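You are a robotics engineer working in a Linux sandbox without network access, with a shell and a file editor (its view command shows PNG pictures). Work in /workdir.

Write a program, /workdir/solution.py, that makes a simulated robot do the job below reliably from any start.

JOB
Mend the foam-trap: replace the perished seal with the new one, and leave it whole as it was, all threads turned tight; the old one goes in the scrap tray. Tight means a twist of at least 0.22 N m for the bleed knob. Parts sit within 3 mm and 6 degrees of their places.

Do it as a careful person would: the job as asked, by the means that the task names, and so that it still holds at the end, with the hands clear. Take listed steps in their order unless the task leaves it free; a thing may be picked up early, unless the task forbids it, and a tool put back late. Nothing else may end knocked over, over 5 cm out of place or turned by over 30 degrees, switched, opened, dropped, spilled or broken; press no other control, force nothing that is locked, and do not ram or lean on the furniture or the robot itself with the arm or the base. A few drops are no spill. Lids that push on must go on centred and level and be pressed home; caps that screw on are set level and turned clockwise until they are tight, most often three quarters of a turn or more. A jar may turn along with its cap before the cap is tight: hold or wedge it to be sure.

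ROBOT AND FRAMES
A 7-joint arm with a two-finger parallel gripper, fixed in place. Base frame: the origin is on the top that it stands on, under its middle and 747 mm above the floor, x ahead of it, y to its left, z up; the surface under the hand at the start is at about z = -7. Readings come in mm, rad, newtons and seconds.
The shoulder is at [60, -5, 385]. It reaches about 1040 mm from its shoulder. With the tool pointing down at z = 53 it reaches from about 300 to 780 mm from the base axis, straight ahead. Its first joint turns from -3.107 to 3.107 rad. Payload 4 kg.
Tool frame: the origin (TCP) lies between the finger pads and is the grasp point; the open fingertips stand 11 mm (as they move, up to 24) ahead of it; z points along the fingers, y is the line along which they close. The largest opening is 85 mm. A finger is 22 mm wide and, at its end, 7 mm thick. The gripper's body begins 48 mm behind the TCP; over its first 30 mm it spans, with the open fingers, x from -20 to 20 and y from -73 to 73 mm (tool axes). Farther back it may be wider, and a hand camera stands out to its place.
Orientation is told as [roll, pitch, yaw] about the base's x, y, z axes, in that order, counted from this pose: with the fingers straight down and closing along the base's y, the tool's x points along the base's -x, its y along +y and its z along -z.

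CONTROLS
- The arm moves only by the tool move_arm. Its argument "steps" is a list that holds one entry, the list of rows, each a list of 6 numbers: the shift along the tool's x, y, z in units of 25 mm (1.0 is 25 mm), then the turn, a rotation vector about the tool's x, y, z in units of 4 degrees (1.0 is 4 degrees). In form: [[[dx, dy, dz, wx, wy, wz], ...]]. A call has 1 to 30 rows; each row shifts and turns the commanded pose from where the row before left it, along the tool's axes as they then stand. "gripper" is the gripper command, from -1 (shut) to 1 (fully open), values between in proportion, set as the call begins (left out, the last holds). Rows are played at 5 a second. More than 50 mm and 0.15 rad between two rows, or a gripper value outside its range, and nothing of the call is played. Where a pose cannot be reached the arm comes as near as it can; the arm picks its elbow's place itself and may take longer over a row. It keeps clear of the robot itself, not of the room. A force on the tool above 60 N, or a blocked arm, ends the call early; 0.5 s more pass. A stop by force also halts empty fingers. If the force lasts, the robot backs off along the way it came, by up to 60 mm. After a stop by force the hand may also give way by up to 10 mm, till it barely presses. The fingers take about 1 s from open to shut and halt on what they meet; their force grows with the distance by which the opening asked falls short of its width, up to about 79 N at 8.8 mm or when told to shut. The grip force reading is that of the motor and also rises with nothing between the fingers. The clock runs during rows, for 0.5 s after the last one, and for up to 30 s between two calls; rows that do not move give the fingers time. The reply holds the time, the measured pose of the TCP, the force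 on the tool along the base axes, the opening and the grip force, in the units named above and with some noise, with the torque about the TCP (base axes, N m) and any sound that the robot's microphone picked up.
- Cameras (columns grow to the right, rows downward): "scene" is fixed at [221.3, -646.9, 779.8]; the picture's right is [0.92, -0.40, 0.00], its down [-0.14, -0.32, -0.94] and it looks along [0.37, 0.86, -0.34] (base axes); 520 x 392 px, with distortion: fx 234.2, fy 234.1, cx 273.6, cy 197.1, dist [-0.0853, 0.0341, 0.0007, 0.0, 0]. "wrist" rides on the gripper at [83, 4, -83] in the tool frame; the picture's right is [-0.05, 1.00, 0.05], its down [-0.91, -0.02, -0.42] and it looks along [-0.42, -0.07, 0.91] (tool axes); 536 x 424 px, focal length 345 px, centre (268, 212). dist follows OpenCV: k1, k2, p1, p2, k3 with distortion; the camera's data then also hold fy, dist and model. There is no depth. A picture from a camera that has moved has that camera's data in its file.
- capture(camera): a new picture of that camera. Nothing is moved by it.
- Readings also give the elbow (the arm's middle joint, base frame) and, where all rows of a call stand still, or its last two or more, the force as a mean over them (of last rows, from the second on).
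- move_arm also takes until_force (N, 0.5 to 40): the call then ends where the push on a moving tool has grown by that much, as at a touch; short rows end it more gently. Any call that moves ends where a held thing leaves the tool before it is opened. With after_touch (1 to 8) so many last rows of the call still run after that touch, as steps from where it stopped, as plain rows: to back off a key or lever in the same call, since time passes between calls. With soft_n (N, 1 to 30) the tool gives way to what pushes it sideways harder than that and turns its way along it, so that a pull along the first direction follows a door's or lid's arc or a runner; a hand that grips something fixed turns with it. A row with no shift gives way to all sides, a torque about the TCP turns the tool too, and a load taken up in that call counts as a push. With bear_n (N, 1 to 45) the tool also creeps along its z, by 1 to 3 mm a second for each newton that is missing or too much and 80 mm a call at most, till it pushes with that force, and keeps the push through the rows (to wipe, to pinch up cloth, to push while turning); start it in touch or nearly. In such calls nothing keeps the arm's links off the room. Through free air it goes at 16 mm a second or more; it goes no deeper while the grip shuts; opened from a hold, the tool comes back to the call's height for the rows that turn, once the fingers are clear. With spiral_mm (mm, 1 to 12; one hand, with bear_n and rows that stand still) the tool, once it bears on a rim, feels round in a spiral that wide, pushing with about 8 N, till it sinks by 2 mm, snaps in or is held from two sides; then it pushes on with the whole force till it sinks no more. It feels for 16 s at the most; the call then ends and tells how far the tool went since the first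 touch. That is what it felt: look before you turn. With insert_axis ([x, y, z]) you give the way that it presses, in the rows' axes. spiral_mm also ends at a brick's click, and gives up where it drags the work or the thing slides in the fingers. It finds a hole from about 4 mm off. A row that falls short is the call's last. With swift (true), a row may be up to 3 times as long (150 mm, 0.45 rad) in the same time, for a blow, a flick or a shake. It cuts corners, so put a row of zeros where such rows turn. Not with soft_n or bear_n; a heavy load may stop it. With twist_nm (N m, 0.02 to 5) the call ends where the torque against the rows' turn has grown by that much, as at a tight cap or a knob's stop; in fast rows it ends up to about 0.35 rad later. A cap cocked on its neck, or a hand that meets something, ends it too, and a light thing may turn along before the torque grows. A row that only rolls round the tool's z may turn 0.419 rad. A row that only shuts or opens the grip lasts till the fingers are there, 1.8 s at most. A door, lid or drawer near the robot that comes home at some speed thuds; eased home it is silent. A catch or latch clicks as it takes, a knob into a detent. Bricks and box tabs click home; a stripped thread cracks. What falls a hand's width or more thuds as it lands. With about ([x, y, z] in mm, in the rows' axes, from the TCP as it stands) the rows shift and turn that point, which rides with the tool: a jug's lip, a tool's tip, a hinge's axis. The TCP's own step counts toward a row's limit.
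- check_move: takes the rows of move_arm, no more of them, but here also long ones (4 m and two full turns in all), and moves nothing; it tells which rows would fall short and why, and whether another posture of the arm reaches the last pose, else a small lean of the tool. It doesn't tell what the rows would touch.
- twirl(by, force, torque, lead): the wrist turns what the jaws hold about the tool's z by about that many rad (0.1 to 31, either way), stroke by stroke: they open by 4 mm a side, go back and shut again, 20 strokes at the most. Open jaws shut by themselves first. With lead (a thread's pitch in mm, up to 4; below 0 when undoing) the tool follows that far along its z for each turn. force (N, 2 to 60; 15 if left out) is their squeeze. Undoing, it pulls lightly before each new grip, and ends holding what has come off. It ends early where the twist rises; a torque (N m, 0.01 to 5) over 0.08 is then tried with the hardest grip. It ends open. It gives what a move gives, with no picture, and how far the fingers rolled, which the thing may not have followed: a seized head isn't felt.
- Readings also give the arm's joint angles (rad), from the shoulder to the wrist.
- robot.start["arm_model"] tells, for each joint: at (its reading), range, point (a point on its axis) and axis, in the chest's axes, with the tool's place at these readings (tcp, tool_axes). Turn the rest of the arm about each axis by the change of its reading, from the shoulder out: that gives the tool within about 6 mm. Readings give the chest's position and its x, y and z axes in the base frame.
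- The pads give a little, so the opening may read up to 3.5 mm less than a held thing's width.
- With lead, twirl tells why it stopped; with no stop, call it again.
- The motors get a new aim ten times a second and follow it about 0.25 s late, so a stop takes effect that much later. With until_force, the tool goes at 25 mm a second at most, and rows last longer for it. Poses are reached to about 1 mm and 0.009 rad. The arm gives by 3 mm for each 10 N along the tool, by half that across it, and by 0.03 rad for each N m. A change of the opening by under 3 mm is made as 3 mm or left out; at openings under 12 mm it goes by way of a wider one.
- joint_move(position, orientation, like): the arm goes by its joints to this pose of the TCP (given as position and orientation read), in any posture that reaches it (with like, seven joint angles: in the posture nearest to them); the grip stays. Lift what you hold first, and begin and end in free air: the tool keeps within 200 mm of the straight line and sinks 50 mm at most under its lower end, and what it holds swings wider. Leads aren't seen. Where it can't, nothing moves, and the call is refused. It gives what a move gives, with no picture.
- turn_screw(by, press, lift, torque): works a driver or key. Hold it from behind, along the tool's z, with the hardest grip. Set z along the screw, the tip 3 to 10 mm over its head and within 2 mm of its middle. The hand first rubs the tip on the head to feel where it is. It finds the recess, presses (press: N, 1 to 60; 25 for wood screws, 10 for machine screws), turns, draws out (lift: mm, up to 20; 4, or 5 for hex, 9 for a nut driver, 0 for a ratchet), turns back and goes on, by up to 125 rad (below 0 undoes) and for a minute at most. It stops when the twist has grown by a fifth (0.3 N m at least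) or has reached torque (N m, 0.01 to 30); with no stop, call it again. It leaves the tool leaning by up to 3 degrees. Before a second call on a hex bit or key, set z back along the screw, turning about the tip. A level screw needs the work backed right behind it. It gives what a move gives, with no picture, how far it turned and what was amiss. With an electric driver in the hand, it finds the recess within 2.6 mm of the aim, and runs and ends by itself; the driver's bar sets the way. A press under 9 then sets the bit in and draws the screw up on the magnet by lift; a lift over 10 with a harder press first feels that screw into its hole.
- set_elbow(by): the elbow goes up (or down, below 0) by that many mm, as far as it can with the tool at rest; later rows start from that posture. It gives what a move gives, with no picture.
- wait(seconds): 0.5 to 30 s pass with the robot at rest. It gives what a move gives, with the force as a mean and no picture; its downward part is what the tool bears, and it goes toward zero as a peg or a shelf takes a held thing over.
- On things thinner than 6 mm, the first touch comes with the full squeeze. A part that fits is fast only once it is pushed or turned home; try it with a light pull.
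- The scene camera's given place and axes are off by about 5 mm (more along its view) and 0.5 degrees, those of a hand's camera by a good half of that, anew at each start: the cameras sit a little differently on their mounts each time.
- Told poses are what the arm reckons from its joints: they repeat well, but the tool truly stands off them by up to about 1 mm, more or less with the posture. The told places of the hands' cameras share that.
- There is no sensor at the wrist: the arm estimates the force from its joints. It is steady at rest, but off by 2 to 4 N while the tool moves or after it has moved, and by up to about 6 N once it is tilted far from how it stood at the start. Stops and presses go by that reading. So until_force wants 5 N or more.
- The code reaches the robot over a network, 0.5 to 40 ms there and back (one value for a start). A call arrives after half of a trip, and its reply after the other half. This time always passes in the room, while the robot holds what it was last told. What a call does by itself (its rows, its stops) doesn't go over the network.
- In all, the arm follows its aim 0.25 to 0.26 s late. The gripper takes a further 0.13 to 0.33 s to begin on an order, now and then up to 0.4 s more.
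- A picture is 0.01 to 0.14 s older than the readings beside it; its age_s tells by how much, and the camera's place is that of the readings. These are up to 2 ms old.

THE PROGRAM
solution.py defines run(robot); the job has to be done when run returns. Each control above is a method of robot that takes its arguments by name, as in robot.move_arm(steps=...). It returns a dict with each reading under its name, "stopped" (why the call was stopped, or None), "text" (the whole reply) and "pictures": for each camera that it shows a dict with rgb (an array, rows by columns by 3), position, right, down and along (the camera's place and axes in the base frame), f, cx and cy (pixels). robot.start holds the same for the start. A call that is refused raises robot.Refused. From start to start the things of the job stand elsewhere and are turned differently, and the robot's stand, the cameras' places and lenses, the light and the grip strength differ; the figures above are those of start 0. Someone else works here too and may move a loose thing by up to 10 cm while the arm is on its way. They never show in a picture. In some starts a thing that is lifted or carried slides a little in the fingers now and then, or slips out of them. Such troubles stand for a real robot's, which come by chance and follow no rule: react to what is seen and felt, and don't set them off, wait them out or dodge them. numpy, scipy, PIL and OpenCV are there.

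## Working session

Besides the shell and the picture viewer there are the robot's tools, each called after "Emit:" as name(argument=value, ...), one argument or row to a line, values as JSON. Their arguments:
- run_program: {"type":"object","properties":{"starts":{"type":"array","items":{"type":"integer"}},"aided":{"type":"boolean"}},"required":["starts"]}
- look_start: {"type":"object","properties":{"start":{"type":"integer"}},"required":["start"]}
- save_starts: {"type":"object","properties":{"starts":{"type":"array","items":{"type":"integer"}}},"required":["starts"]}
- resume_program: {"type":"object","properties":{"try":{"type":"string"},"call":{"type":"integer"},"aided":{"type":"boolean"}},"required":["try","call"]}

Start 0 reads:
t: 0.0
position: [417.5, 192.3, 424.9]
orientation: [0.0, 0.002, 0.0]
wrist_force: [-0.2, 0.0, -0.1]
moment: [0.01, -0.03, 0.0]
gripper_width: 85.2
finger_force: 0.1
joint angles: [0.042, 0.288, -0.602, 1.511, 0.164, 1.393, 2.485]
elbow: [176.2, -2.0, 789.1]
chest position: [-0.2, -0.0, 384.8]
chest axes: [[1.0, 0.0, 0.0], [0.0, 1.0, 0.0], [0.0, 0.0, 1.0]]
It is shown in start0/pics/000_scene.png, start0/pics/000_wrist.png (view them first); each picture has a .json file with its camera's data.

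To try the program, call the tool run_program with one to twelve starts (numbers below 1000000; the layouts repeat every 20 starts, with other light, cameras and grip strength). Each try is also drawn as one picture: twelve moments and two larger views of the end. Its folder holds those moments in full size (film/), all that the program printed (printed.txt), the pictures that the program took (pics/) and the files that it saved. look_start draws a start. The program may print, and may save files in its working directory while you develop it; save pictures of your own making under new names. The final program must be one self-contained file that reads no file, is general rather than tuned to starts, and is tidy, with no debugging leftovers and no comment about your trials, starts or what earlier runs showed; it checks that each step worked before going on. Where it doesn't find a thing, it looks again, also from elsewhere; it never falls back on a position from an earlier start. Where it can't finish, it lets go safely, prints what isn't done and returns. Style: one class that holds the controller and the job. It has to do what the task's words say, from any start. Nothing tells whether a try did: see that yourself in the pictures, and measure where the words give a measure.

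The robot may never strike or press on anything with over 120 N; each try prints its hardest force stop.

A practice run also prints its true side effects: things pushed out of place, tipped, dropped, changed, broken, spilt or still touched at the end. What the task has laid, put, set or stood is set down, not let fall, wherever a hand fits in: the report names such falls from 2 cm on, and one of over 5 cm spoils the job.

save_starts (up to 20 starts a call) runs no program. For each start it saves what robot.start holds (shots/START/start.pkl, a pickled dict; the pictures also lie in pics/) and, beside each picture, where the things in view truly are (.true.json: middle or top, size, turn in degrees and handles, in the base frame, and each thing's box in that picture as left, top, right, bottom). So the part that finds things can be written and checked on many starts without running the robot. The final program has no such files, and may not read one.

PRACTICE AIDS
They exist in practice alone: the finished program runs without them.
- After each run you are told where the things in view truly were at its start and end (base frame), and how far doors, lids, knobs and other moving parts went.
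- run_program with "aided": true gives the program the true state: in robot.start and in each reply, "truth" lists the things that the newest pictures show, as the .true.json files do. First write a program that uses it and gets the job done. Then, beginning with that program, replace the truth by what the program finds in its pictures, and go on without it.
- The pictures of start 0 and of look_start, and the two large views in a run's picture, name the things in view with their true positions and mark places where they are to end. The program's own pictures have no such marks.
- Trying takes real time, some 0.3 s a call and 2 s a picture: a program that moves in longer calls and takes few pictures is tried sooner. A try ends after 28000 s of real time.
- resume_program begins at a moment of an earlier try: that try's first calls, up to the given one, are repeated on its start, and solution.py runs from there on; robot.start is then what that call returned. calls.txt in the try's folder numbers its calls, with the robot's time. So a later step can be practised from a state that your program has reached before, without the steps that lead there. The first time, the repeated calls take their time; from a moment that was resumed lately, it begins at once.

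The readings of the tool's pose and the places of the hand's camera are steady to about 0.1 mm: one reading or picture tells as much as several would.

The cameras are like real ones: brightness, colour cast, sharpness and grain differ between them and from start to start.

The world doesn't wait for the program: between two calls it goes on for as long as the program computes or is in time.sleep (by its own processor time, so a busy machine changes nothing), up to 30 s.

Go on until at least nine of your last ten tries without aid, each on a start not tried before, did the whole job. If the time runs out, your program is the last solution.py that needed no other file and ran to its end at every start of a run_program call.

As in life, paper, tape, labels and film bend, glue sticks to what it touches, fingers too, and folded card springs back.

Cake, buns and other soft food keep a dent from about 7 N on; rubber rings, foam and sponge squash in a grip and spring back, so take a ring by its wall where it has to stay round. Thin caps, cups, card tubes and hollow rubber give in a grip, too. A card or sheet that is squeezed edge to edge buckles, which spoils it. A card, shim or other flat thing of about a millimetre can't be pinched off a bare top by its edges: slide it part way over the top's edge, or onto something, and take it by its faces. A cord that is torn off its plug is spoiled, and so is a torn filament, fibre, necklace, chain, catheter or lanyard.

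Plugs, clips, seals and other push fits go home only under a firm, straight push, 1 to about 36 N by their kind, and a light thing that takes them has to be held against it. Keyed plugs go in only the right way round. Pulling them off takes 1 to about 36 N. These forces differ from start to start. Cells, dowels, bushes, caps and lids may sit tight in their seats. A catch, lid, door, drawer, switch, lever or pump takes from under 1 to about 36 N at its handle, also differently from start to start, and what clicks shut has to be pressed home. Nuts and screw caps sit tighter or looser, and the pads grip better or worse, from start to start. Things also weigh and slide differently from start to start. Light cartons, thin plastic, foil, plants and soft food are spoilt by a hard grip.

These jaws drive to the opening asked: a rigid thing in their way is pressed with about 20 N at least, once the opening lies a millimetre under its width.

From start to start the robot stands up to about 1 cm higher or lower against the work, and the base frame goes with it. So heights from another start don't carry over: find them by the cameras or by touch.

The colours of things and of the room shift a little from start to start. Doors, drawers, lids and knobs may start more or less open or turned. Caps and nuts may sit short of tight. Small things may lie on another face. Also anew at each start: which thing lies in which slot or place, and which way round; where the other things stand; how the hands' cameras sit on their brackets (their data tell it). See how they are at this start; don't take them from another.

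```bash
cd /workdir; ls -laR . | head -50; cat start0/pics/*.json; nproc; free -g
```

```text
.:
total 16
drwxr-xr-x  4 agent agent 4096 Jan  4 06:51 .
drwxr-xr-x 22 root  root  4096 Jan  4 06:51 ..
drwxr-xr-x  2 agent agent 4096 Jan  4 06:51 pics
drwxr-xr-x  3 agent agent 4096 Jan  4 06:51 start0

./pics:
total 8
drwxr-xr-x 2 agent agent 4096 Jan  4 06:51 .
drwxr-xr-x 4 agent agent 4096 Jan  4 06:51 ..

./start0:
total 12
drwxr-xr-x 3 agent agent 4096 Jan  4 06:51 .
drwxr-xr-x 4 agent agent 4096 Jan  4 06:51 ..
drwxr-xr-x 2 agent agent 4096 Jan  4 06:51 pics

./start0/pics:
total 608
drwxr-xr-x 2 agent agent   4096 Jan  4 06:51 .
drwxr-xr-x 3 agent agent   4096 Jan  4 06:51 ..
-rw-r--r-- 1 agent agent    270 Jan  1  1970 000_scene.json
-rw-r--r-- 1 agent agent 322151 Jan  1  1970 000_scene.png
-rw-r--r-- 1 agent agent    196 Jan  1  1970 000_wrist.json
-rw-r--r-- 1 agent agent 278692 Jan  1  1970 000_wrist.png
{"position": [221.3, -646.9, 779.8], "right": [0.9169, -0.3992, 0.0], "down": [-0.1375, -0.3158, -0.9388], "along": [0.3748, 0.8608, -0.3444], "f": 234.2, "cx": 273.6, "cy": 197.1, "fy": 234.1, "dist": [-0.0853, 0.0341, 0.0007, 0.0, 0], "model": "radial", "age_s": 0.07}{"position": [334.0, 196.1, 507.3], "right": [0.0467, 0.9974, -0.0533], "down": [0.9095, -0.0204, 0.4152], "along": [0.413, -0.0678, -0.9082], "f": 345.0, "cx": 268.0, "cy": 212.0, "age_s": 0.038}2
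               total        used        free      shared  buff/cache   available
Mem:               3           0           3           0           0           3
Swap:              0           0           0
```

View /workdir/start0/pics/000_scene.png

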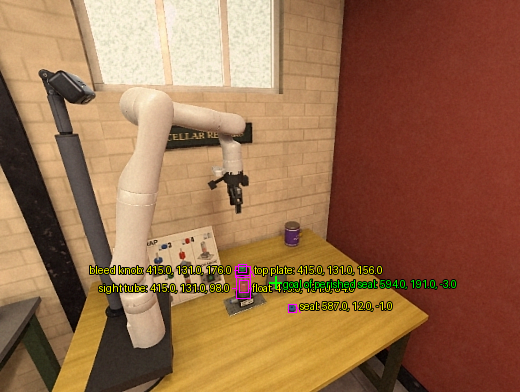

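View /workdir/start0/pics/000_wrist.png

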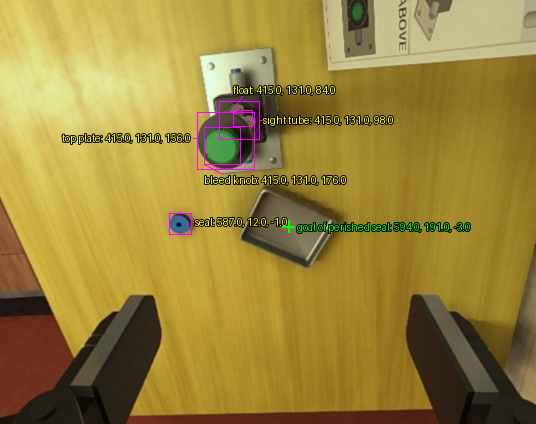

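Emit:
save_starts(
  starts=[0,1,2,3,4,5,6,7,8,9,10,11,12,13,14,15,16,17,18,19],
)

```text
shots/0: start.pkl, pics/000_scene.true.json, pics/000_wrist.true.json
shots/1: start.pkl, pics/000_scene.true.json, pics/000_wrist.true.json
shots/2: start.pkl, pics/000_scene.true.json, pics/000_wrist.true.json
shots/3: start.pkl, pics/000_scene.true.json, pics/000_wrist.true.json
shots/4: start.pkl, pics/000_scene.true.json, pics/000_wrist.true.json
shots/5: start.pkl, pics/000_scene.true.json, pics/000_wrist.true.json
shots/6: start.pkl, pics/000_scene.true.json, pics/000_wrist.true.json
shots/7: start.pkl, pics/000_scene.true.json, pics/000_wrist.true.json
shots/8: start.pkl, pics/000_scene.true.json, pics/000_wrist.true.json
shots/9: start.pkl, pics/000_scene.true.json, pics/000_wrist.true.json
shots/10: start.pkl, pics/000_scene.true.json, pics/000_wrist.true.json
shots/11: start.pkl, pics/000_scene.true.json, pics/000_wrist.true.json
shots/12: start.pkl, pics/000_scene.true.json, pics/000_wrist.true.json
shots/13: start.pkl, pics/000_scene.true.json, pics/000_wrist.true.json
shots/14: start.pkl, pics/000_scene.true.json, pics/000_wrist.true.json
shots/15: start.pkl, pics/000_scene.true.json, pics/000_wrist.true.json
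shots/16: start.pkl, pics/000_scene.true.json, pics/000_wrist.true.json
shots/17: start.pkl, pics/000_scene.true.json, pics/000_wrist.true.json
shots/18: start.pkl, pics/000_scene.true.json, pics/000_wrist.true.json
shots/19: start.pkl, pics/000_scene.true.json, pics/000_wrist.true.json
```

```bash
cd /workdir; ls -R shots | head -30; cat shots/0/pics/*.true.json; python -c "
import pickle
d=pickle.load(open('shots/0/start.pkl','rb'))
for k,v in d.items():
    if k!='pictures': print(k,v)
print({k:{a:b for a,b in v.items() if a!='rgb'} for k,v in d['pictures'].items()})
"; python -c "import cv2, scipy, numpy,sys; print(cv2.__version__, scipy.__version__, numpy.__version__, sys.version)"; pip list 2>/dev/null
```

```text
shots:
0
1
10
11
12
13
14
15
16
17
18
19
2
3
4
5
6
7
8
9

shots/0:
pics
start.pkl

shots/0/pics:
000_scene.json
000_scene.png
000_scene.true.json
{"time_s": 0.0, "things": [{"name": "seal", "centre": [587.0, 12.0, -1.0], "size": [34.0, 34.0, 12.0], "yaw": 163.0, "tilt": 0, "foot_top_z": [-7.0, 5.0], "box": [288, 304, 296, 312]}, {"name": "float", "centre": [415.0, 131.0, 84.0], "size": [36.0, 36.0, 42.0], "yaw": 4.0, "tilt": 0, "foot_top_z": [63.0, 105.0], "box": [239, 280, 248, 292]}, {"name": "sight tube", "centre": [415.0, 131.0, 98.0], "size": [51.0, 51.0, 110.0], "yaw": 4.0, "tilt": 0, "foot_top_z": [43.0, 153.0], "box": [236, 275, 250, 298]}, {"name": "top plate", "centre": [415.0, 131.0, 156.0], "size": [56.0, 56.0, 18.0], "yaw": 4.0, "tilt": 0, "foot_top_z": [147.0, 165.0], "box": [235, 266, 250, 277]}, {"name": "bleed knob", "centre": [415.0, 131.0, 176.0], "size": [32.0, 32.0, 22.0], "yaw": 4.0, "tilt": 0, "foot_top_z": [165.0, 187.0], "box": [238, 264, 246, 272]}, {"name": "scrap tray", "top": [594.0, 191.0, -3.0], "size": [120.0, 90.0], "yaw":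 63.0}]}{"time_s": 0.0, "things": [{"name": "seal", "centre": [587.0, 12.0, -1.0], "size": [34.0, 34.0, 12.0], "yaw": 163.0, "tilt": 0, "foot_top_z": [-7.0, 5.0], "box": [169, 213, 191, 234]}, {"name": "float", "centre": [415.0, 131.0, 84.0], "size": [36.0, 36.0, 42.0], "yaw": 4.0, "tilt": 0, "foot_top_z": [63.0, 105.0], "box": [233, 110, 252, 126]}, {"name": "sight tube", "centre": [415.0, 131.0, 98.0], "size": [51.0, 51.0, 110.0], "yaw": 4.0, "tilt": 0, "foot_top_z": [43.0, 153.0], "box": [219, 101, 259, 139]}, {"name": "top plate", "centre": [415.0, 131.0, 156.0], "size": [56.0, 56.0, 18.0], "yaw": 4.0, "tilt": 0, "foot_top_z": [147.0, 165.0], "box": [197, 112, 254, 169]}, {"name": "bleed knob", "centre": [415.0, 131.0, 176.0], "size": [32.0, 32.0, 22.0], "yaw": 4.0, "tilt": 0, "foot_top_z": [165.0, 187.0], "box": [204, 127, 240, 164]}, {"name": "scrap tray", "top": [594.0, 191.0, -3.0], "size": [120.0, 90.0], "yaw": 63.0}]}stopped None
text t: 0.0
position: [417.5, 192.3, 424.9]
orientation: [0.0, 0.002, 0.0]
wrist_force: [-0.2, 0.0, -0.1]
moment: [0.01, -0.03, 0.0]
gripper_width: 85.2
finger_force: 0.1
joint angles: [0.042, 0.288, -0.602, 1.511, 0.164, 1.393, 2.485]
elbow: [176.2, -2.0, 789.1]
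chest position: [-0.2, -0.0, 384.8]
chest axes: [[1.0, 0.0, 0.0], [0.0, 1.0, 0.0], [0.0, 0.0, 1.0]]
t 0.0
position [417.5, 192.3, 424.9]
orientation [0.0, 0.002, 0.0]
wrist_force [-0.2, 0.0, -0.1]
moment [0.01, -0.03, 0.0]
gripper_width 85.2
finger_force 0.1
joint angles [0.042, 0.288, -0.602, 1.511, 0.164, 1.393, 2.485]
elbow [176.2, -2.0, 789.1]
chest position [-0.2, -0.0, 384.8]
chest axes [[1.0, 0.0, 0.0], [0.0, 1.0, 0.0], [0.0, 0.0, 1.0]]
arm_model {'at': [0.04259, 0.28833, -0.60231, 1.51198, 0.16371, 1.39347, 2.48622], 'range': [[-3.05433, 3.05433], [-2.19911, 2.19911], [-3.05433, 3.05433], [0.03491, 2.53073], [-3.05433, 3.05433], [-2.04204, 2.04204], [-3.05433, 3.05433]], 'point': [[60.0, 0.0, -128.3], [60.2, -5.4, 0.0], [120.3, -9.2, 201.7], [176.4, -1.5, 404.4], [335.4, 128.5, 368.5], [418.0, 192.1, 349.7], [417.6, 192.2, 182.2]], 'axis': [[0.0, 0.0, 1.0], [-0.0427, 0.9991, 0.0], [-0.2841, -0.0121, -0.9587], [-0.5777, 0.8002, 0.1611], [-0.7806, -0.5993, 0.1776], [-0.6089, 0.7932, 0.0007], [0.0013, 0.0002, 1.0]], 'slides': [False, False, False, False, False, False, False], 'tcp': [417.4, 192.2, 40.2], 'tool_axes': [[-1.0, 0.0007, 0.0013], [0.0007, 1.0, -0.0002], [-0.0013, -0.0002, -1.0]]}
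{'scene': {'position': array([ 221.3, -646.9,  779.8]), 'right': array([ 0.9169, -0.3992,  0.    ]), 'down': array([-0.1375, -0.3158, -0.9388]), 'along': array([ 0.3748,  0.8608, -0.3444]), 'f': 234.2, 'cx': 273.6, 'cy': 197.1, 'fy': 234.1, 'dist': array([-0.0853,  0.0341,  0.0007,  0.    ,  0.    ]), 'model': 'radial', 'age_s': 0.07}, 'wrist': {'position': array([334. , 196.1, 507.3]), 'right': array([ 0.0467,  0.9974, -0.0533]), 'down': array([ 0.9095, -0.0204,  0.4152]), 'along': array([ 0.413 , -0.0678, -0.9082]), 'f': 345.0, 'cx': 268.0, 'cy': 212.0, 'age_s': 0.038}}
4.12.0 1.16.1 2.3.5 3.13.15 (main, Aug  5 2026, 12:25:43) [GCC 15.3.0]
```

```bash
cd /workdir; mkdir -p dev; cat > dev/mont.py <<'E'
import pickle, numpy as np, cv2, json
for cam in ['wrist','scene']:
  for part in range(2):
    ims=[]
    for s in range(part*10,part*10+10):
        d=pickle.load(open(f'shots/{s}/start.pkl','rb'))
        im=d['pictures'][cam]['rgb'][...,::-1].copy()
        im=cv2.resize(im,(536,424))
        cv2.putText(im,str(s),(5,25),0,0.9,(255,255,255),2)
        ims.append(im)
    ims+= [ims[0]*0]*2
    cv2.imwrite(f'dev/m_{cam}{part}.png',np.vstack([np.hstack(ims[i*4:i*4+4]) for i in range(3)]))
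for s in range(20):
    d=pickle.load(open(f'shots/{s}/start.pkl','rb'))
    print(s,d['position'],d['orientation'],d['joint angles'],d['pictures']['wrist']['rgb'].shape,d['pictures']['wrist']['f'],d['pictures']['wrist'].get('dist'),d['pictures']['scene']['position'],d['pictures']['scene']['f'])
    th={}
    for cam in ['wrist','scene']:
        for t in json.load(open(f'shots/{s}/pics/000_{cam}.true.json'))['things']:
            th[t['name']]=t
    for n,t in th.items(): print('     ',n,t.get('centre',t.get('top')),t['size'],t['yaw'],t.get('tilt'),t.get('foot_top_z'))
E
python dev/mont.py
```

```text
0 [417.5, 192.3, 424.9] [0.0, 0.002, 0.0] [0.042, 0.288, -0.602, 1.511, 0.164, 1.393, 2.485] (424, 536, 3) 345.0 None [ 221.3 -646.9  779.8] 234.2
      seal [587.0, 12.0, -1.0] [34.0, 34.0, 12.0] 163.0 0 [-7.0, 5.0]
      float [415.0, 131.0, 84.0] [36.0, 36.0, 42.0] 4.0 0 [63.0, 105.0]
      sight tube [415.0, 131.0, 98.0] [51.0, 51.0, 110.0] 4.0 0 [43.0, 153.0]
      top plate [415.0, 131.0, 156.0] [56.0, 56.0, 18.0] 4.0 0 [147.0, 165.0]
      bleed knob [415.0, 131.0, 176.0] [32.0, 32.0, 22.0] 4.0 0 [165.0, 187.0]
      scrap tray [594.0, 191.0, -3.0] [120.0, 90.0] 63.0 None None
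1 [303.8, 389.1, 401.7] [0.0, 0.0, 0.0] [0.96, 0.374, -0.072, 1.41, 0.026, 1.36, 2.108] (424, 536, 3) 355.9 None [ 220.2 -646.5  623.5] 253.6
      seal [390.0, 554.0, 2.0] [34.0, 34.0, 12.0] -82.0 0 [-4.0, 8.0]
      float [297.0, 369.0, 87.0] [36.0, 36.0, 42.0] 39.0 0 [66.0, 108.0]
      sight tube [297.0, 369.0, 101.0] [51.0, 51.0, 110.0] 39.0 0 [46.0, 156.0]
      top plate [297.0, 369.0, 159.0] [56.0, 56.0, 18.0] 39.0 0 [150.0, 168.0]
      bleed knob [297.0, 369.0, 180.0] [32.0, 32.0, 22.0] 90.0 0 [169.0, 191.0]
      scrap tray [535.0, 475.0, 0.0] [120.0, 90.0] 9.0 None None
      leaflet [2.0, 399.0, 129.0] [420.0, 193.0, 265.0] 40.0 0 [-4.0, 261.0]
2 [398.2, 229.8, 441.4] [0.0, 0.0, 0.0] [0.255, 0.267, -0.456, 1.463, 0.117, 1.44, 2.431] (424, 536, 3) 372.6 None [ 222.3 -647.5  617.5] 227.9
      seal [495.0, 177.0, -4.0] [34.0, 34.0, 12.0] 170.0 0 [-10.0, 2.0]
      float [398.0, 291.0, 81.0] [36.0, 36.0, 42.0] 11.0 0 [60.0, 102.0]
      sight tube [398.0, 291.0, 95.0] [51.0, 51.0, 110.0] 11.0 0 [40.0, 150.0]
      top plate [398.0, 291.0, 153.0] [56.0, 56.0, 18.0] 11.0 0 [144.0, 162.0]
      bleed knob [398.0, 291.0, 173.0] [32.0, 32.0, 22.0] 11.0 0 [162.0, 184.0]
      scrap tray [637.0, 436.0, -6.0] [120.0, 90.0] 24.0 None None
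3 [381.6, 305.6, 450.5] [-0.002, 0.002, -0.002] [0.754, 0.316, -0.003, 1.333, 0.002, 1.494, 2.382] (424, 536, 3) 362.1 None [ 400.1 -646.5  624.5] 299.4
      seal [546.0, 102.0, 3.0] [34.0, 34.0, 12.0] -111.0 0 [-3.0, 9.0]
      float [440.0, 267.0, 88.0] [36.0, 36.0, 42.0] 12.0 0 [67.0, 109.0]
      sight tube [440.0, 267.0, 102.0] [51.0, 51.0, 110.0] 12.0 0 [47.0, 157.0]
      top plate [440.0, 267.0, 160.0] [56.0, 56.0, 18.0] 12.0 0 [151.0, 169.0]
      bleed knob [440.0, 267.0, 182.0] [32.0, 32.0, 22.0] -144.0 0 [171.0, 193.0]
      perished seal [440.0, 267.0, 61.0] [34.0, 34.0, 12.0] 12.0 0 [55.0, 67.0]
      scrap tray [689.0, 307.0, 1.0] [120.0, 90.0] 171.0 None None
4 [-68.7, -369.8, 469.9] [0.0, 0.0, 0.0] [-1.855, 0.185, 0.066, 1.447, -0.012, 1.511, -1.22] (424, 536, 3) 361.3 None [ 398.7 -647.6  625.3] 190.9
      seal [92.0, -435.0, 5.0] [34.0, 34.0, 12.0] -178.0 0 [-1.0, 11.0]
      float [135.0, -311.0, 90.0] [36.0, 36.0, 42.0] -84.0 0 [69.0, 111.0]
      sight tube [135.0, -311.0, 104.0] [51.0, 51.0, 110.0] -84.0 0 [49.0, 159.0]
      top plate [135.0, -311.0, 162.0] [56.0, 56.0, 18.0] -84.0 0 [153.0, 171.0]
      bleed knob [135.0, -311.0, 182.0] [32.0, 32.0, 22.0] -84.0 0 [171.0, 193.0]
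      perished seal [135.0, -311.0, 63.0] [34.0, 34.0, 12.0] -84.0 0 [57.0, 69.0]
      scrap tray [214.0, -545.0, 3.0] [120.0, 90.0] -121.0 None None
5 [207.9, 400.9, 380.0] [-0.001, 0.0, -0.002] [1.155, 0.312, -0.082, 1.569, 0.026, 1.262, 1.899] (424, 536, 3) 403.9 None [ 398.9 -647.   617. ] 236.1
      seal [501.0, 141.0, -4.0] [34.0, 34.0, 12.0] -147.0 0 [-10.0, 2.0]
      float [331.0, 197.0, 81.0] [36.0, 36.0, 42.0] -6.0 0 [60.0, 102.0]
      sight tube [331.0, 197.0, 95.0] [51.0, 51.0, 110.0] -6.0 0 [40.0, 150.0]
      top plate [331.0, 197.0, 153.0] [56.0, 56.0, 18.0] -6.0 0 [144.0, 162.0]
      bleed knob [331.0, 197.0, 175.0] [32.0, 32.0, 22.0] 67.0 0 [164.0, 186.0]
      perished seal [331.0, 197.0, 54.0] [34.0, 34.0, 12.0] -6.0 0 [48.0, 60.0]
      scrap tray [622.0, 243.0, -6.0] [120.0, 90.0] 18.0 None None
      leaflet [168.0, 443.0, 123.0] [420.0, 193.0, 265.0] -7.0 0 [-10.0, 256.0]
6 [47.5, -454.0, 401.5] [0.0, 0.0, 0.0] [-1.557, 0.356, 0.065, 1.433, -0.023, 1.353, -1.52] (424, 536, 3) 373.1 None [397.7 647.3 787.1] 271.7
      seal [265.0, -503.0, 6.0] [34.0, 34.0, 12.0] -172.0 0 [0.0, 12.0]
      float [194.0, -307.0, 91.0] [36.0, 36.0, 42.0] -89.0 0 [70.0, 112.0]
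      sight tube [194.0, -307.0, 105.0] [51.0, 51.0, 110.0] -89.0 0 [50.0, 160.0]
      top plate [194.0, -307.0, 163.0] [56.0, 56.0, 18.0] -89.0 0 [154.0, 172.0]
      bleed knob [194.0, -307.0, 184.0] [32.0, 32.0, 22.0] 38.0 0 [173.0, 195.0]
      perished seal [194.0, -307.0, 64.0] [34.0, 34.0, 12.0] -89.0 0 [58.0, 70.0]
      scrap tray [151.0, -544.0, 12.0] [130.0, 100.0, 25.0] 81.0 0 [0.0, 25.0]
7 [476.5, -13.5, 443.9] [0.0, -0.003, 0.0] [-0.824, 0.567, -1.372, 1.421, 0.555, 1.588, 2.642] (424, 536, 3) 333.6 None [ 401.3 -497.5  618.9] 239.1
      seal [535.0, 301.0, -1.0] [34.0, 34.0, 12.0] 42.0 0 [-7.0, 5.0]
      float [399.0, 179.0, 84.0] [36.0, 36.0, 42.0] 9.0 0 [63.0, 105.0]
      sight tube [399.0, 179.0, 98.0] [51.0, 51.0, 110.0] 9.0 0 [43.0, 153.0]
      top plate [399.0, 179.0, 156.0] [56.0, 56.0, 18.0] 9.0 0 [147.0, 165.0]
      bleed knob [399.0, 179.0, 176.0] [32.0, 32.0, 22.0] 9.0 0 [165.0, 187.0]
      perished seal [399.0, 179.0, 57.0] [34.0, 34.0, 12.0] 9.0 0 [51.0, 63.0]
      scrap tray [642.0, 260.0, -3.0] [120.0, 90.0] -71.0 None None
8 [-184.3, -327.4, 458.2] [0.002, -0.002, 0.002] [-2.161, 0.229, 0.072, 1.428, -0.016, 1.487, -0.908] (424, 536, 3) 368.0 None [ 397.2 -500.5  624.2] 296.9
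      seal [-10.0, -534.0, 4.0] [34.0, 34.0, 12.0] 32.0 0 [-2.0, 10.0]
      float [132.0, -331.0, 89.0] [36.0, 36.0, 42.0] -94.0 0 [68.0, 110.0]
      sight tube [132.0, -331.0, 103.0] [51.0, 51.0, 110.0] -94.0 0 [48.0, 158.0]
      top plate [132.0, -331.0, 161.0] [56.0, 56.0, 18.0] -94.0 0 [152.0, 170.0]
      bleed knob [132.0, -331.0, 181.0] [32.0, 32.0, 22.0] -94.0 0 [170.0, 192.0]
      perished seal [132.0, -331.0, 62.0] [34.0, 34.0, 12.0] -94.0 0 [56.0, 68.0]
      scrap tray [156.0, -657.0, 2.0] [120.0, 90.0] -123.0 None None
9 [518.0, 164.0, 428.2] [0.0, 0.0, -0.002] [-0.129, 0.555, -0.864, 1.222, 0.414, 1.539, 2.473] (424, 536, 3) 404.6 None [ 401.3 -646.9  618.6] 249.7
      seal [671.0, -25.0, -2.0] [34.0, 34.0, 12.0] 150.0 0 [-8.0, 4.0]
      float [442.0, 81.0, 83.0] [36.0, 36.0, 42.0] -11.0 0 [62.0, 104.0]
      sight tube [442.0, 81.0, 97.0] [51.0, 51.0, 110.0] -11.0 0 [42.0, 152.0]
      top plate [442.0, 81.0, 155.0] [56.0, 56.0, 18.0] -11.0 0 [146.0, 164.0]
      bleed knob [442.0, 81.0, 174.0] [32.0, 32.0, 22.0] -11.0 0 [163.0, 185.0]
      perished seal [442.0, 81.0, 56.0] [34.0, 34.0, 12.0] -11.0 0 [50.0, 62.0]
      scrap tray [633.0, 110.0, 4.0] [130.0, 100.0, 25.0] 127.0 0 [-8.0, 17.0]
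10 [514.6, 175.7, 435.8] [0.0, 0.0, 0.0] [-0.031, 0.515, -0.712, 1.201, 0.328, 1.539, 2.517] (424, 536, 3) 332.2 None [ 219.8 -646.6  620.9] 228.9
      seal [567.0, -94.0, 0.0] [34.0, 34.0, 12.0] -70.0 0 [-6.0, 6.0]
      float [483.0, 45.0, 85.0] [36.0, 36.0, 42.0] -7.0 0 [64.0, 106.0]
      sight tube [483.0, 45.0, 99.0] [51.0, 51.0, 110.0] -7.0 0 [44.0, 154.0]
      top plate [483.0, 45.0, 157.0] [56.0, 56.0, 18.0] -7.0 0 [148.0, 166.0]
      bleed knob [483.0, 45.0, 177.0] [32.0, 32.0, 22.0] 122.0 0 [166.0, 188.0]
      perished seal [483.0, 45.0, 58.0] [34.0, 34.0, 12.0] -7.0 0 [52.0, 64.0]
      scrap tray [782.0, -43.0, -2.0] [120.0, 90.0] 23.0 None None
11 [419.4, 101.7, 449.2] [0.002, -0.003, -0.002] [-0.67, 0.492, -1.48, 1.532, 0.49, 1.559, 2.337] (424, 536, 3) 337.9 None [  51.6 -647.1  619.3] 325.1
      seal [566.0, 222.0, -2.0] [34.0, 34.0, 12.0] -99.0 0 [-8.0, 4.0]
      float [413.0, 346.0, 83.0] [36.0, 36.0, 42.0] 12.0 0 [62.0, 104.0]
      sight tube [413.0, 346.0, 97.0] [51.0, 51.0, 110.0] 12.0 0 [42.0, 152.0]
      top plate [413.0, 346.0, 155.0] [56.0, 56.0, 18.0] 12.0 0 [146.0, 164.0]
      bleed knob [413.0, 346.0, 176.0] [32.0, 32.0, 22.0] -164.0 0 [165.0, 187.0]
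      perished seal [413.0, 346.0, 56.0] [34.0, 34.0, 12.0] 12.0 0 [50.0, 62.0]
      scrap tray [626.0, 398.0, -4.0] [120.0, 90.0] 6.0 None None
12 [313.9, 379.5, 375.8] [0.0, 0.0, 0.0] [0.923, 0.38, -0.08, 1.482, 0.031, 1.279, 2.135] (424, 536, 3) 346.1 None [ 398.1 -497.3  622.2] 239.5
      seal [144.0, 574.0, 2.0] [34.0, 34.0, 12.0] -62.0 0 [-4.0, 8.0]
      float [30.0, 414.0, 87.0] [36.0, 36.0, 42.0] 57.0 0 [66.0, 108.0]
      sight tube [30.0, 414.0, 101.0] [51.0, 51.0, 110.0] 57.0 0 [46.0, 156.0]
      top plate [30.0, 414.0, 159.0] [56.0, 56.0, 18.0] 57.0 0 [150.0, 168.0]
      bleed knob [30.0, 414.0, 180.0] [32.0, 32.0, 22.0] 160.0 0 [169.0, 191.0]
      scrap tray [277.0, 664.0, 0.0] [120.0, 90.0] 12.0 None None
13 [448.2, 101.9, 431.1] [0.0, 0.0, 0.002] [-0.518, 0.428, -1.159, 1.501, 0.391, 1.47, 2.496] (424, 536, 3) 399.7 None [ 400.3 -496.8  617.7] 302.8
      seal [494.0, 361.0, -3.0] [34.0, 34.0, 12.0] -137.0 0 [-9.0, 3.0]
      float [354.0, 290.0, 82.0] [36.0, 36.0, 42.0] 10.0 0 [61.0, 103.0]
      sight tube [354.0, 290.0, 96.0] [51.0, 51.0, 110.0] 10.0 0 [41.0, 151.0]
      top plate [354.0, 290.0, 154.0] [56.0, 56.0, 18.0] 10.0 0 [145.0, 163.0]
      bleed knob [354.0, 290.0, 174.0] [32.0, 32.0, 22.0] 142.0 0 [163.0, 185.0]
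      perished seal [354.0, 290.0, 55.0] [34.0, 34.0, 12.0] 10.0 0 [49.0, 61.0]
      scrap tray [538.0, 204.0, -5.0] [120.0, 90.0] -164.0 None None
14 [469.6, 208.2, 468.0] [0.0, 0.0, 0.0] [0.155, 0.396, -0.506, 1.213, 0.188, 1.578, 2.515] (424, 536, 3) 381.7 None [  50.8 -646.7  624.5] 288.4
      seal [594.0, 129.0, 3.0] [34.0, 34.0, 12.0] 1.0 0 [-3.0, 9.0]
      float [426.0, 190.0, 88.0] [36.0, 36.0, 42.0] -8.0 0 [67.0, 109.0]
      sight tube [426.0, 190.0, 102.0] [51.0, 51.0, 110.0] -8.0 0 [47.0, 157.0]
      top plate [426.0, 190.0, 160.0] [56.0, 56.0, 18.0] -8.0 0 [151.0, 169.0]
      bleed knob [426.0, 190.0, 182.0] [32.0, 32.0, 22.0] -9.0 0 [171.0, 193.0]
      scrap tray [756.0, 115.0, 1.0] [120.0, 90.0] -13.0 None None
15 [541.2, -50.1, 376.4] [0.0, 0.0, 0.0] [0.356, 0.503, 0.756, 1.405, -0.344, 1.367, -2.735] (424, 536, 3) 414.9 None [ 220.1 -497.3  618.6] 276.9
      seal [425.0, 69.0, -1.0] [34.0, 34.0, 12.0] 97.0 0 [-7.0, 5.0]
      float [350.0, 210.0, 84.0] [36.0, 36.0, 42.0] -4.0 0 [63.0, 105.0]
      sight tube [350.0, 210.0, 98.0] [51.0, 51.0, 110.0] -4.0 0 [43.0, 153.0]
      top plate [350.0, 210.0, 156.0] [56.0, 56.0, 18.0] -4.0 0 [147.0, 165.0]
      bleed knob [350.0, 210.0, 176.0] [32.0, 32.0, 22.0] -4.0 0 [165.0, 187.0]
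      perished seal [350.0, 210.0, 57.0] [34.0, 34.0, 12.0] -4.0 0 [51.0, 63.0]
      scrap tray [624.0, 61.0, 5.0] [130.0, 100.0, 25.0] -36.0 0 [-7.0, 18.0]
16 [416.7, 60.4, 407.9] [0.0, 0.0, -0.002] [-0.798, 0.431, -1.375, 1.674, 0.431, 1.395, 2.501] (424, 536, 3) 415.1 None [ 401.4 -646.9  626.1] 295.6
      seal [623.0, 260.0, 5.0] [34.0, 34.0, 12.0] -161.0 0 [-1.0, 11.0]
      float [374.0, 166.0, 90.0] [36.0, 36.0, 42.0] 13.0 0 [69.0, 111.0]
      sight tube [374.0, 166.0, 104.0] [51.0, 51.0, 110.0] 13.0 0 [49.0, 159.0]
      top plate [374.0, 166.0, 162.0] [56.0, 56.0, 18.0] 13.0 0 [153.0, 171.0]
      bleed knob [374.0, 166.0, 184.0] [32.0, 32.0, 22.0] -136.0 0 [173.0, 195.0]
      perished seal [374.0, 166.0, 63.0] [34.0, 34.0, 12.0] 13.0 0 [57.0, 69.0]
      scrap tray [711.0, 167.0, 3.0] [120.0, 90.0] -2.0 None None
17 [389.6, 244.0, 448.2] [0.0, -0.002, -0.002] [0.335, 0.26, -0.401, 1.443, 0.101, 1.457, 2.405] (424, 536, 3) 351.8 None [ 402.1 -497.7  616.8] 236.8
      seal [582.0, 299.0, -4.0] [34.0, 34.0, 12.0] -172.0 0 [-10.0, 2.0]
      float [429.0, 200.0, 81.0] [36.0, 36.0, 42.0] 6.0 0 [60.0, 102.0]
      sight tube [429.0, 200.0, 95.0] [51.0, 51.0, 110.0] 6.0 0 [40.0, 150.0]
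      top plate [429.0, 200.0, 153.0] [56.0, 56.0, 18.0] 6.0 0 [144.0, 162.0]
      bleed knob [429.0, 200.0, 173.0] [32.0, 32.0, 22.0] 6.0 0 [162.0, 184.0]
      perished seal [429.0, 200.0, 54.0] [34.0, 34.0, 12.0] 6.0 0 [48.0, 60.0]
      scrap tray [701.0, 164.0, -6.0] [120.0, 90.0] -29.0 None None
18 [493.5, 227.5, 430.7] [0.0, 0.0, 0.0] [0.194, 0.48, -0.497, 1.21, 0.222, 1.504, 2.484] (424, 536, 3) 340.3 None [ 51.2 647.6 619.2] 241.5
      seal [257.0, 453.0, -1.0] [34.0, 34.0, 12.0] -63.0 0 [-7.0, 5.0]
      float [270.0, 569.0, 84.0] [36.0, 36.0, 42.0] -84.0 0 [63.0, 105.0]
      sight tube [270.0, 569.0, 98.0] [51.0, 51.0, 110.0] -84.0 0 [43.0, 153.0]
      top plate [270.0, 569.0, 156.0] [56.0, 56.0, 18.0] -84.0 0 [147.0, 165.0]
      bleed knob [270.0, 569.0, 178.0] [32.0, 32.0, 22.0] -5.0 0 [167.0, 189.0]
      perished seal [270.0, 569.0, 57.0] [34.0, 34.0, 12.0] -84.0 0 [51.0, 63.0]
      scrap tray [290.0, 331.0, -3.0] [120.0, 90.0] 10.0 None None
      line powder tin [692.0, 178.0, 59.0] [92.0, 92.0, 132.0] -96.0 0 [-7.0, 125.0]
19 [459.0, -18.5, 389.3] [0.002, 0.002, 0.002] [2.197, -0.89, 1.33, 1.663, 0.864, 1.696, 2.292] (424, 536, 3) 329.0 None [221.9 647.7 624.4] 319.1
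      seal [562.0, 9.0, 4.0] [34.0, 34.0, 12.0] 43.0 0 [-2.0, 10.0]
      float [584.0, 176.0, 89.0] [36.0, 36.0, 42.0] -134.0 0 [68.0, 110.0]
      sight tube [584.0, 176.0, 103.0] [51.0, 51.0, 110.0] -134.0 0 [48.0, 158.0]
      top plate [584.0, 176.0, 161.0] [56.0, 56.0, 18.0] -134.0 0 [152.0, 170.0]
      bleed knob [584.0, 176.0, 181.0] [32.0, 32.0, 22.0] -134.0 0 [170.0, 192.0]
      perished seal [584.0, 176.0, 62.0] [34.0, 34.0, 12.0] -134.0 0 [56.0, 68.0]
      scrap tray [410.0, 89.0, 11.0] [130.0, 100.0, 25.0] -139.0 0 [-2.0, 23.0]
```

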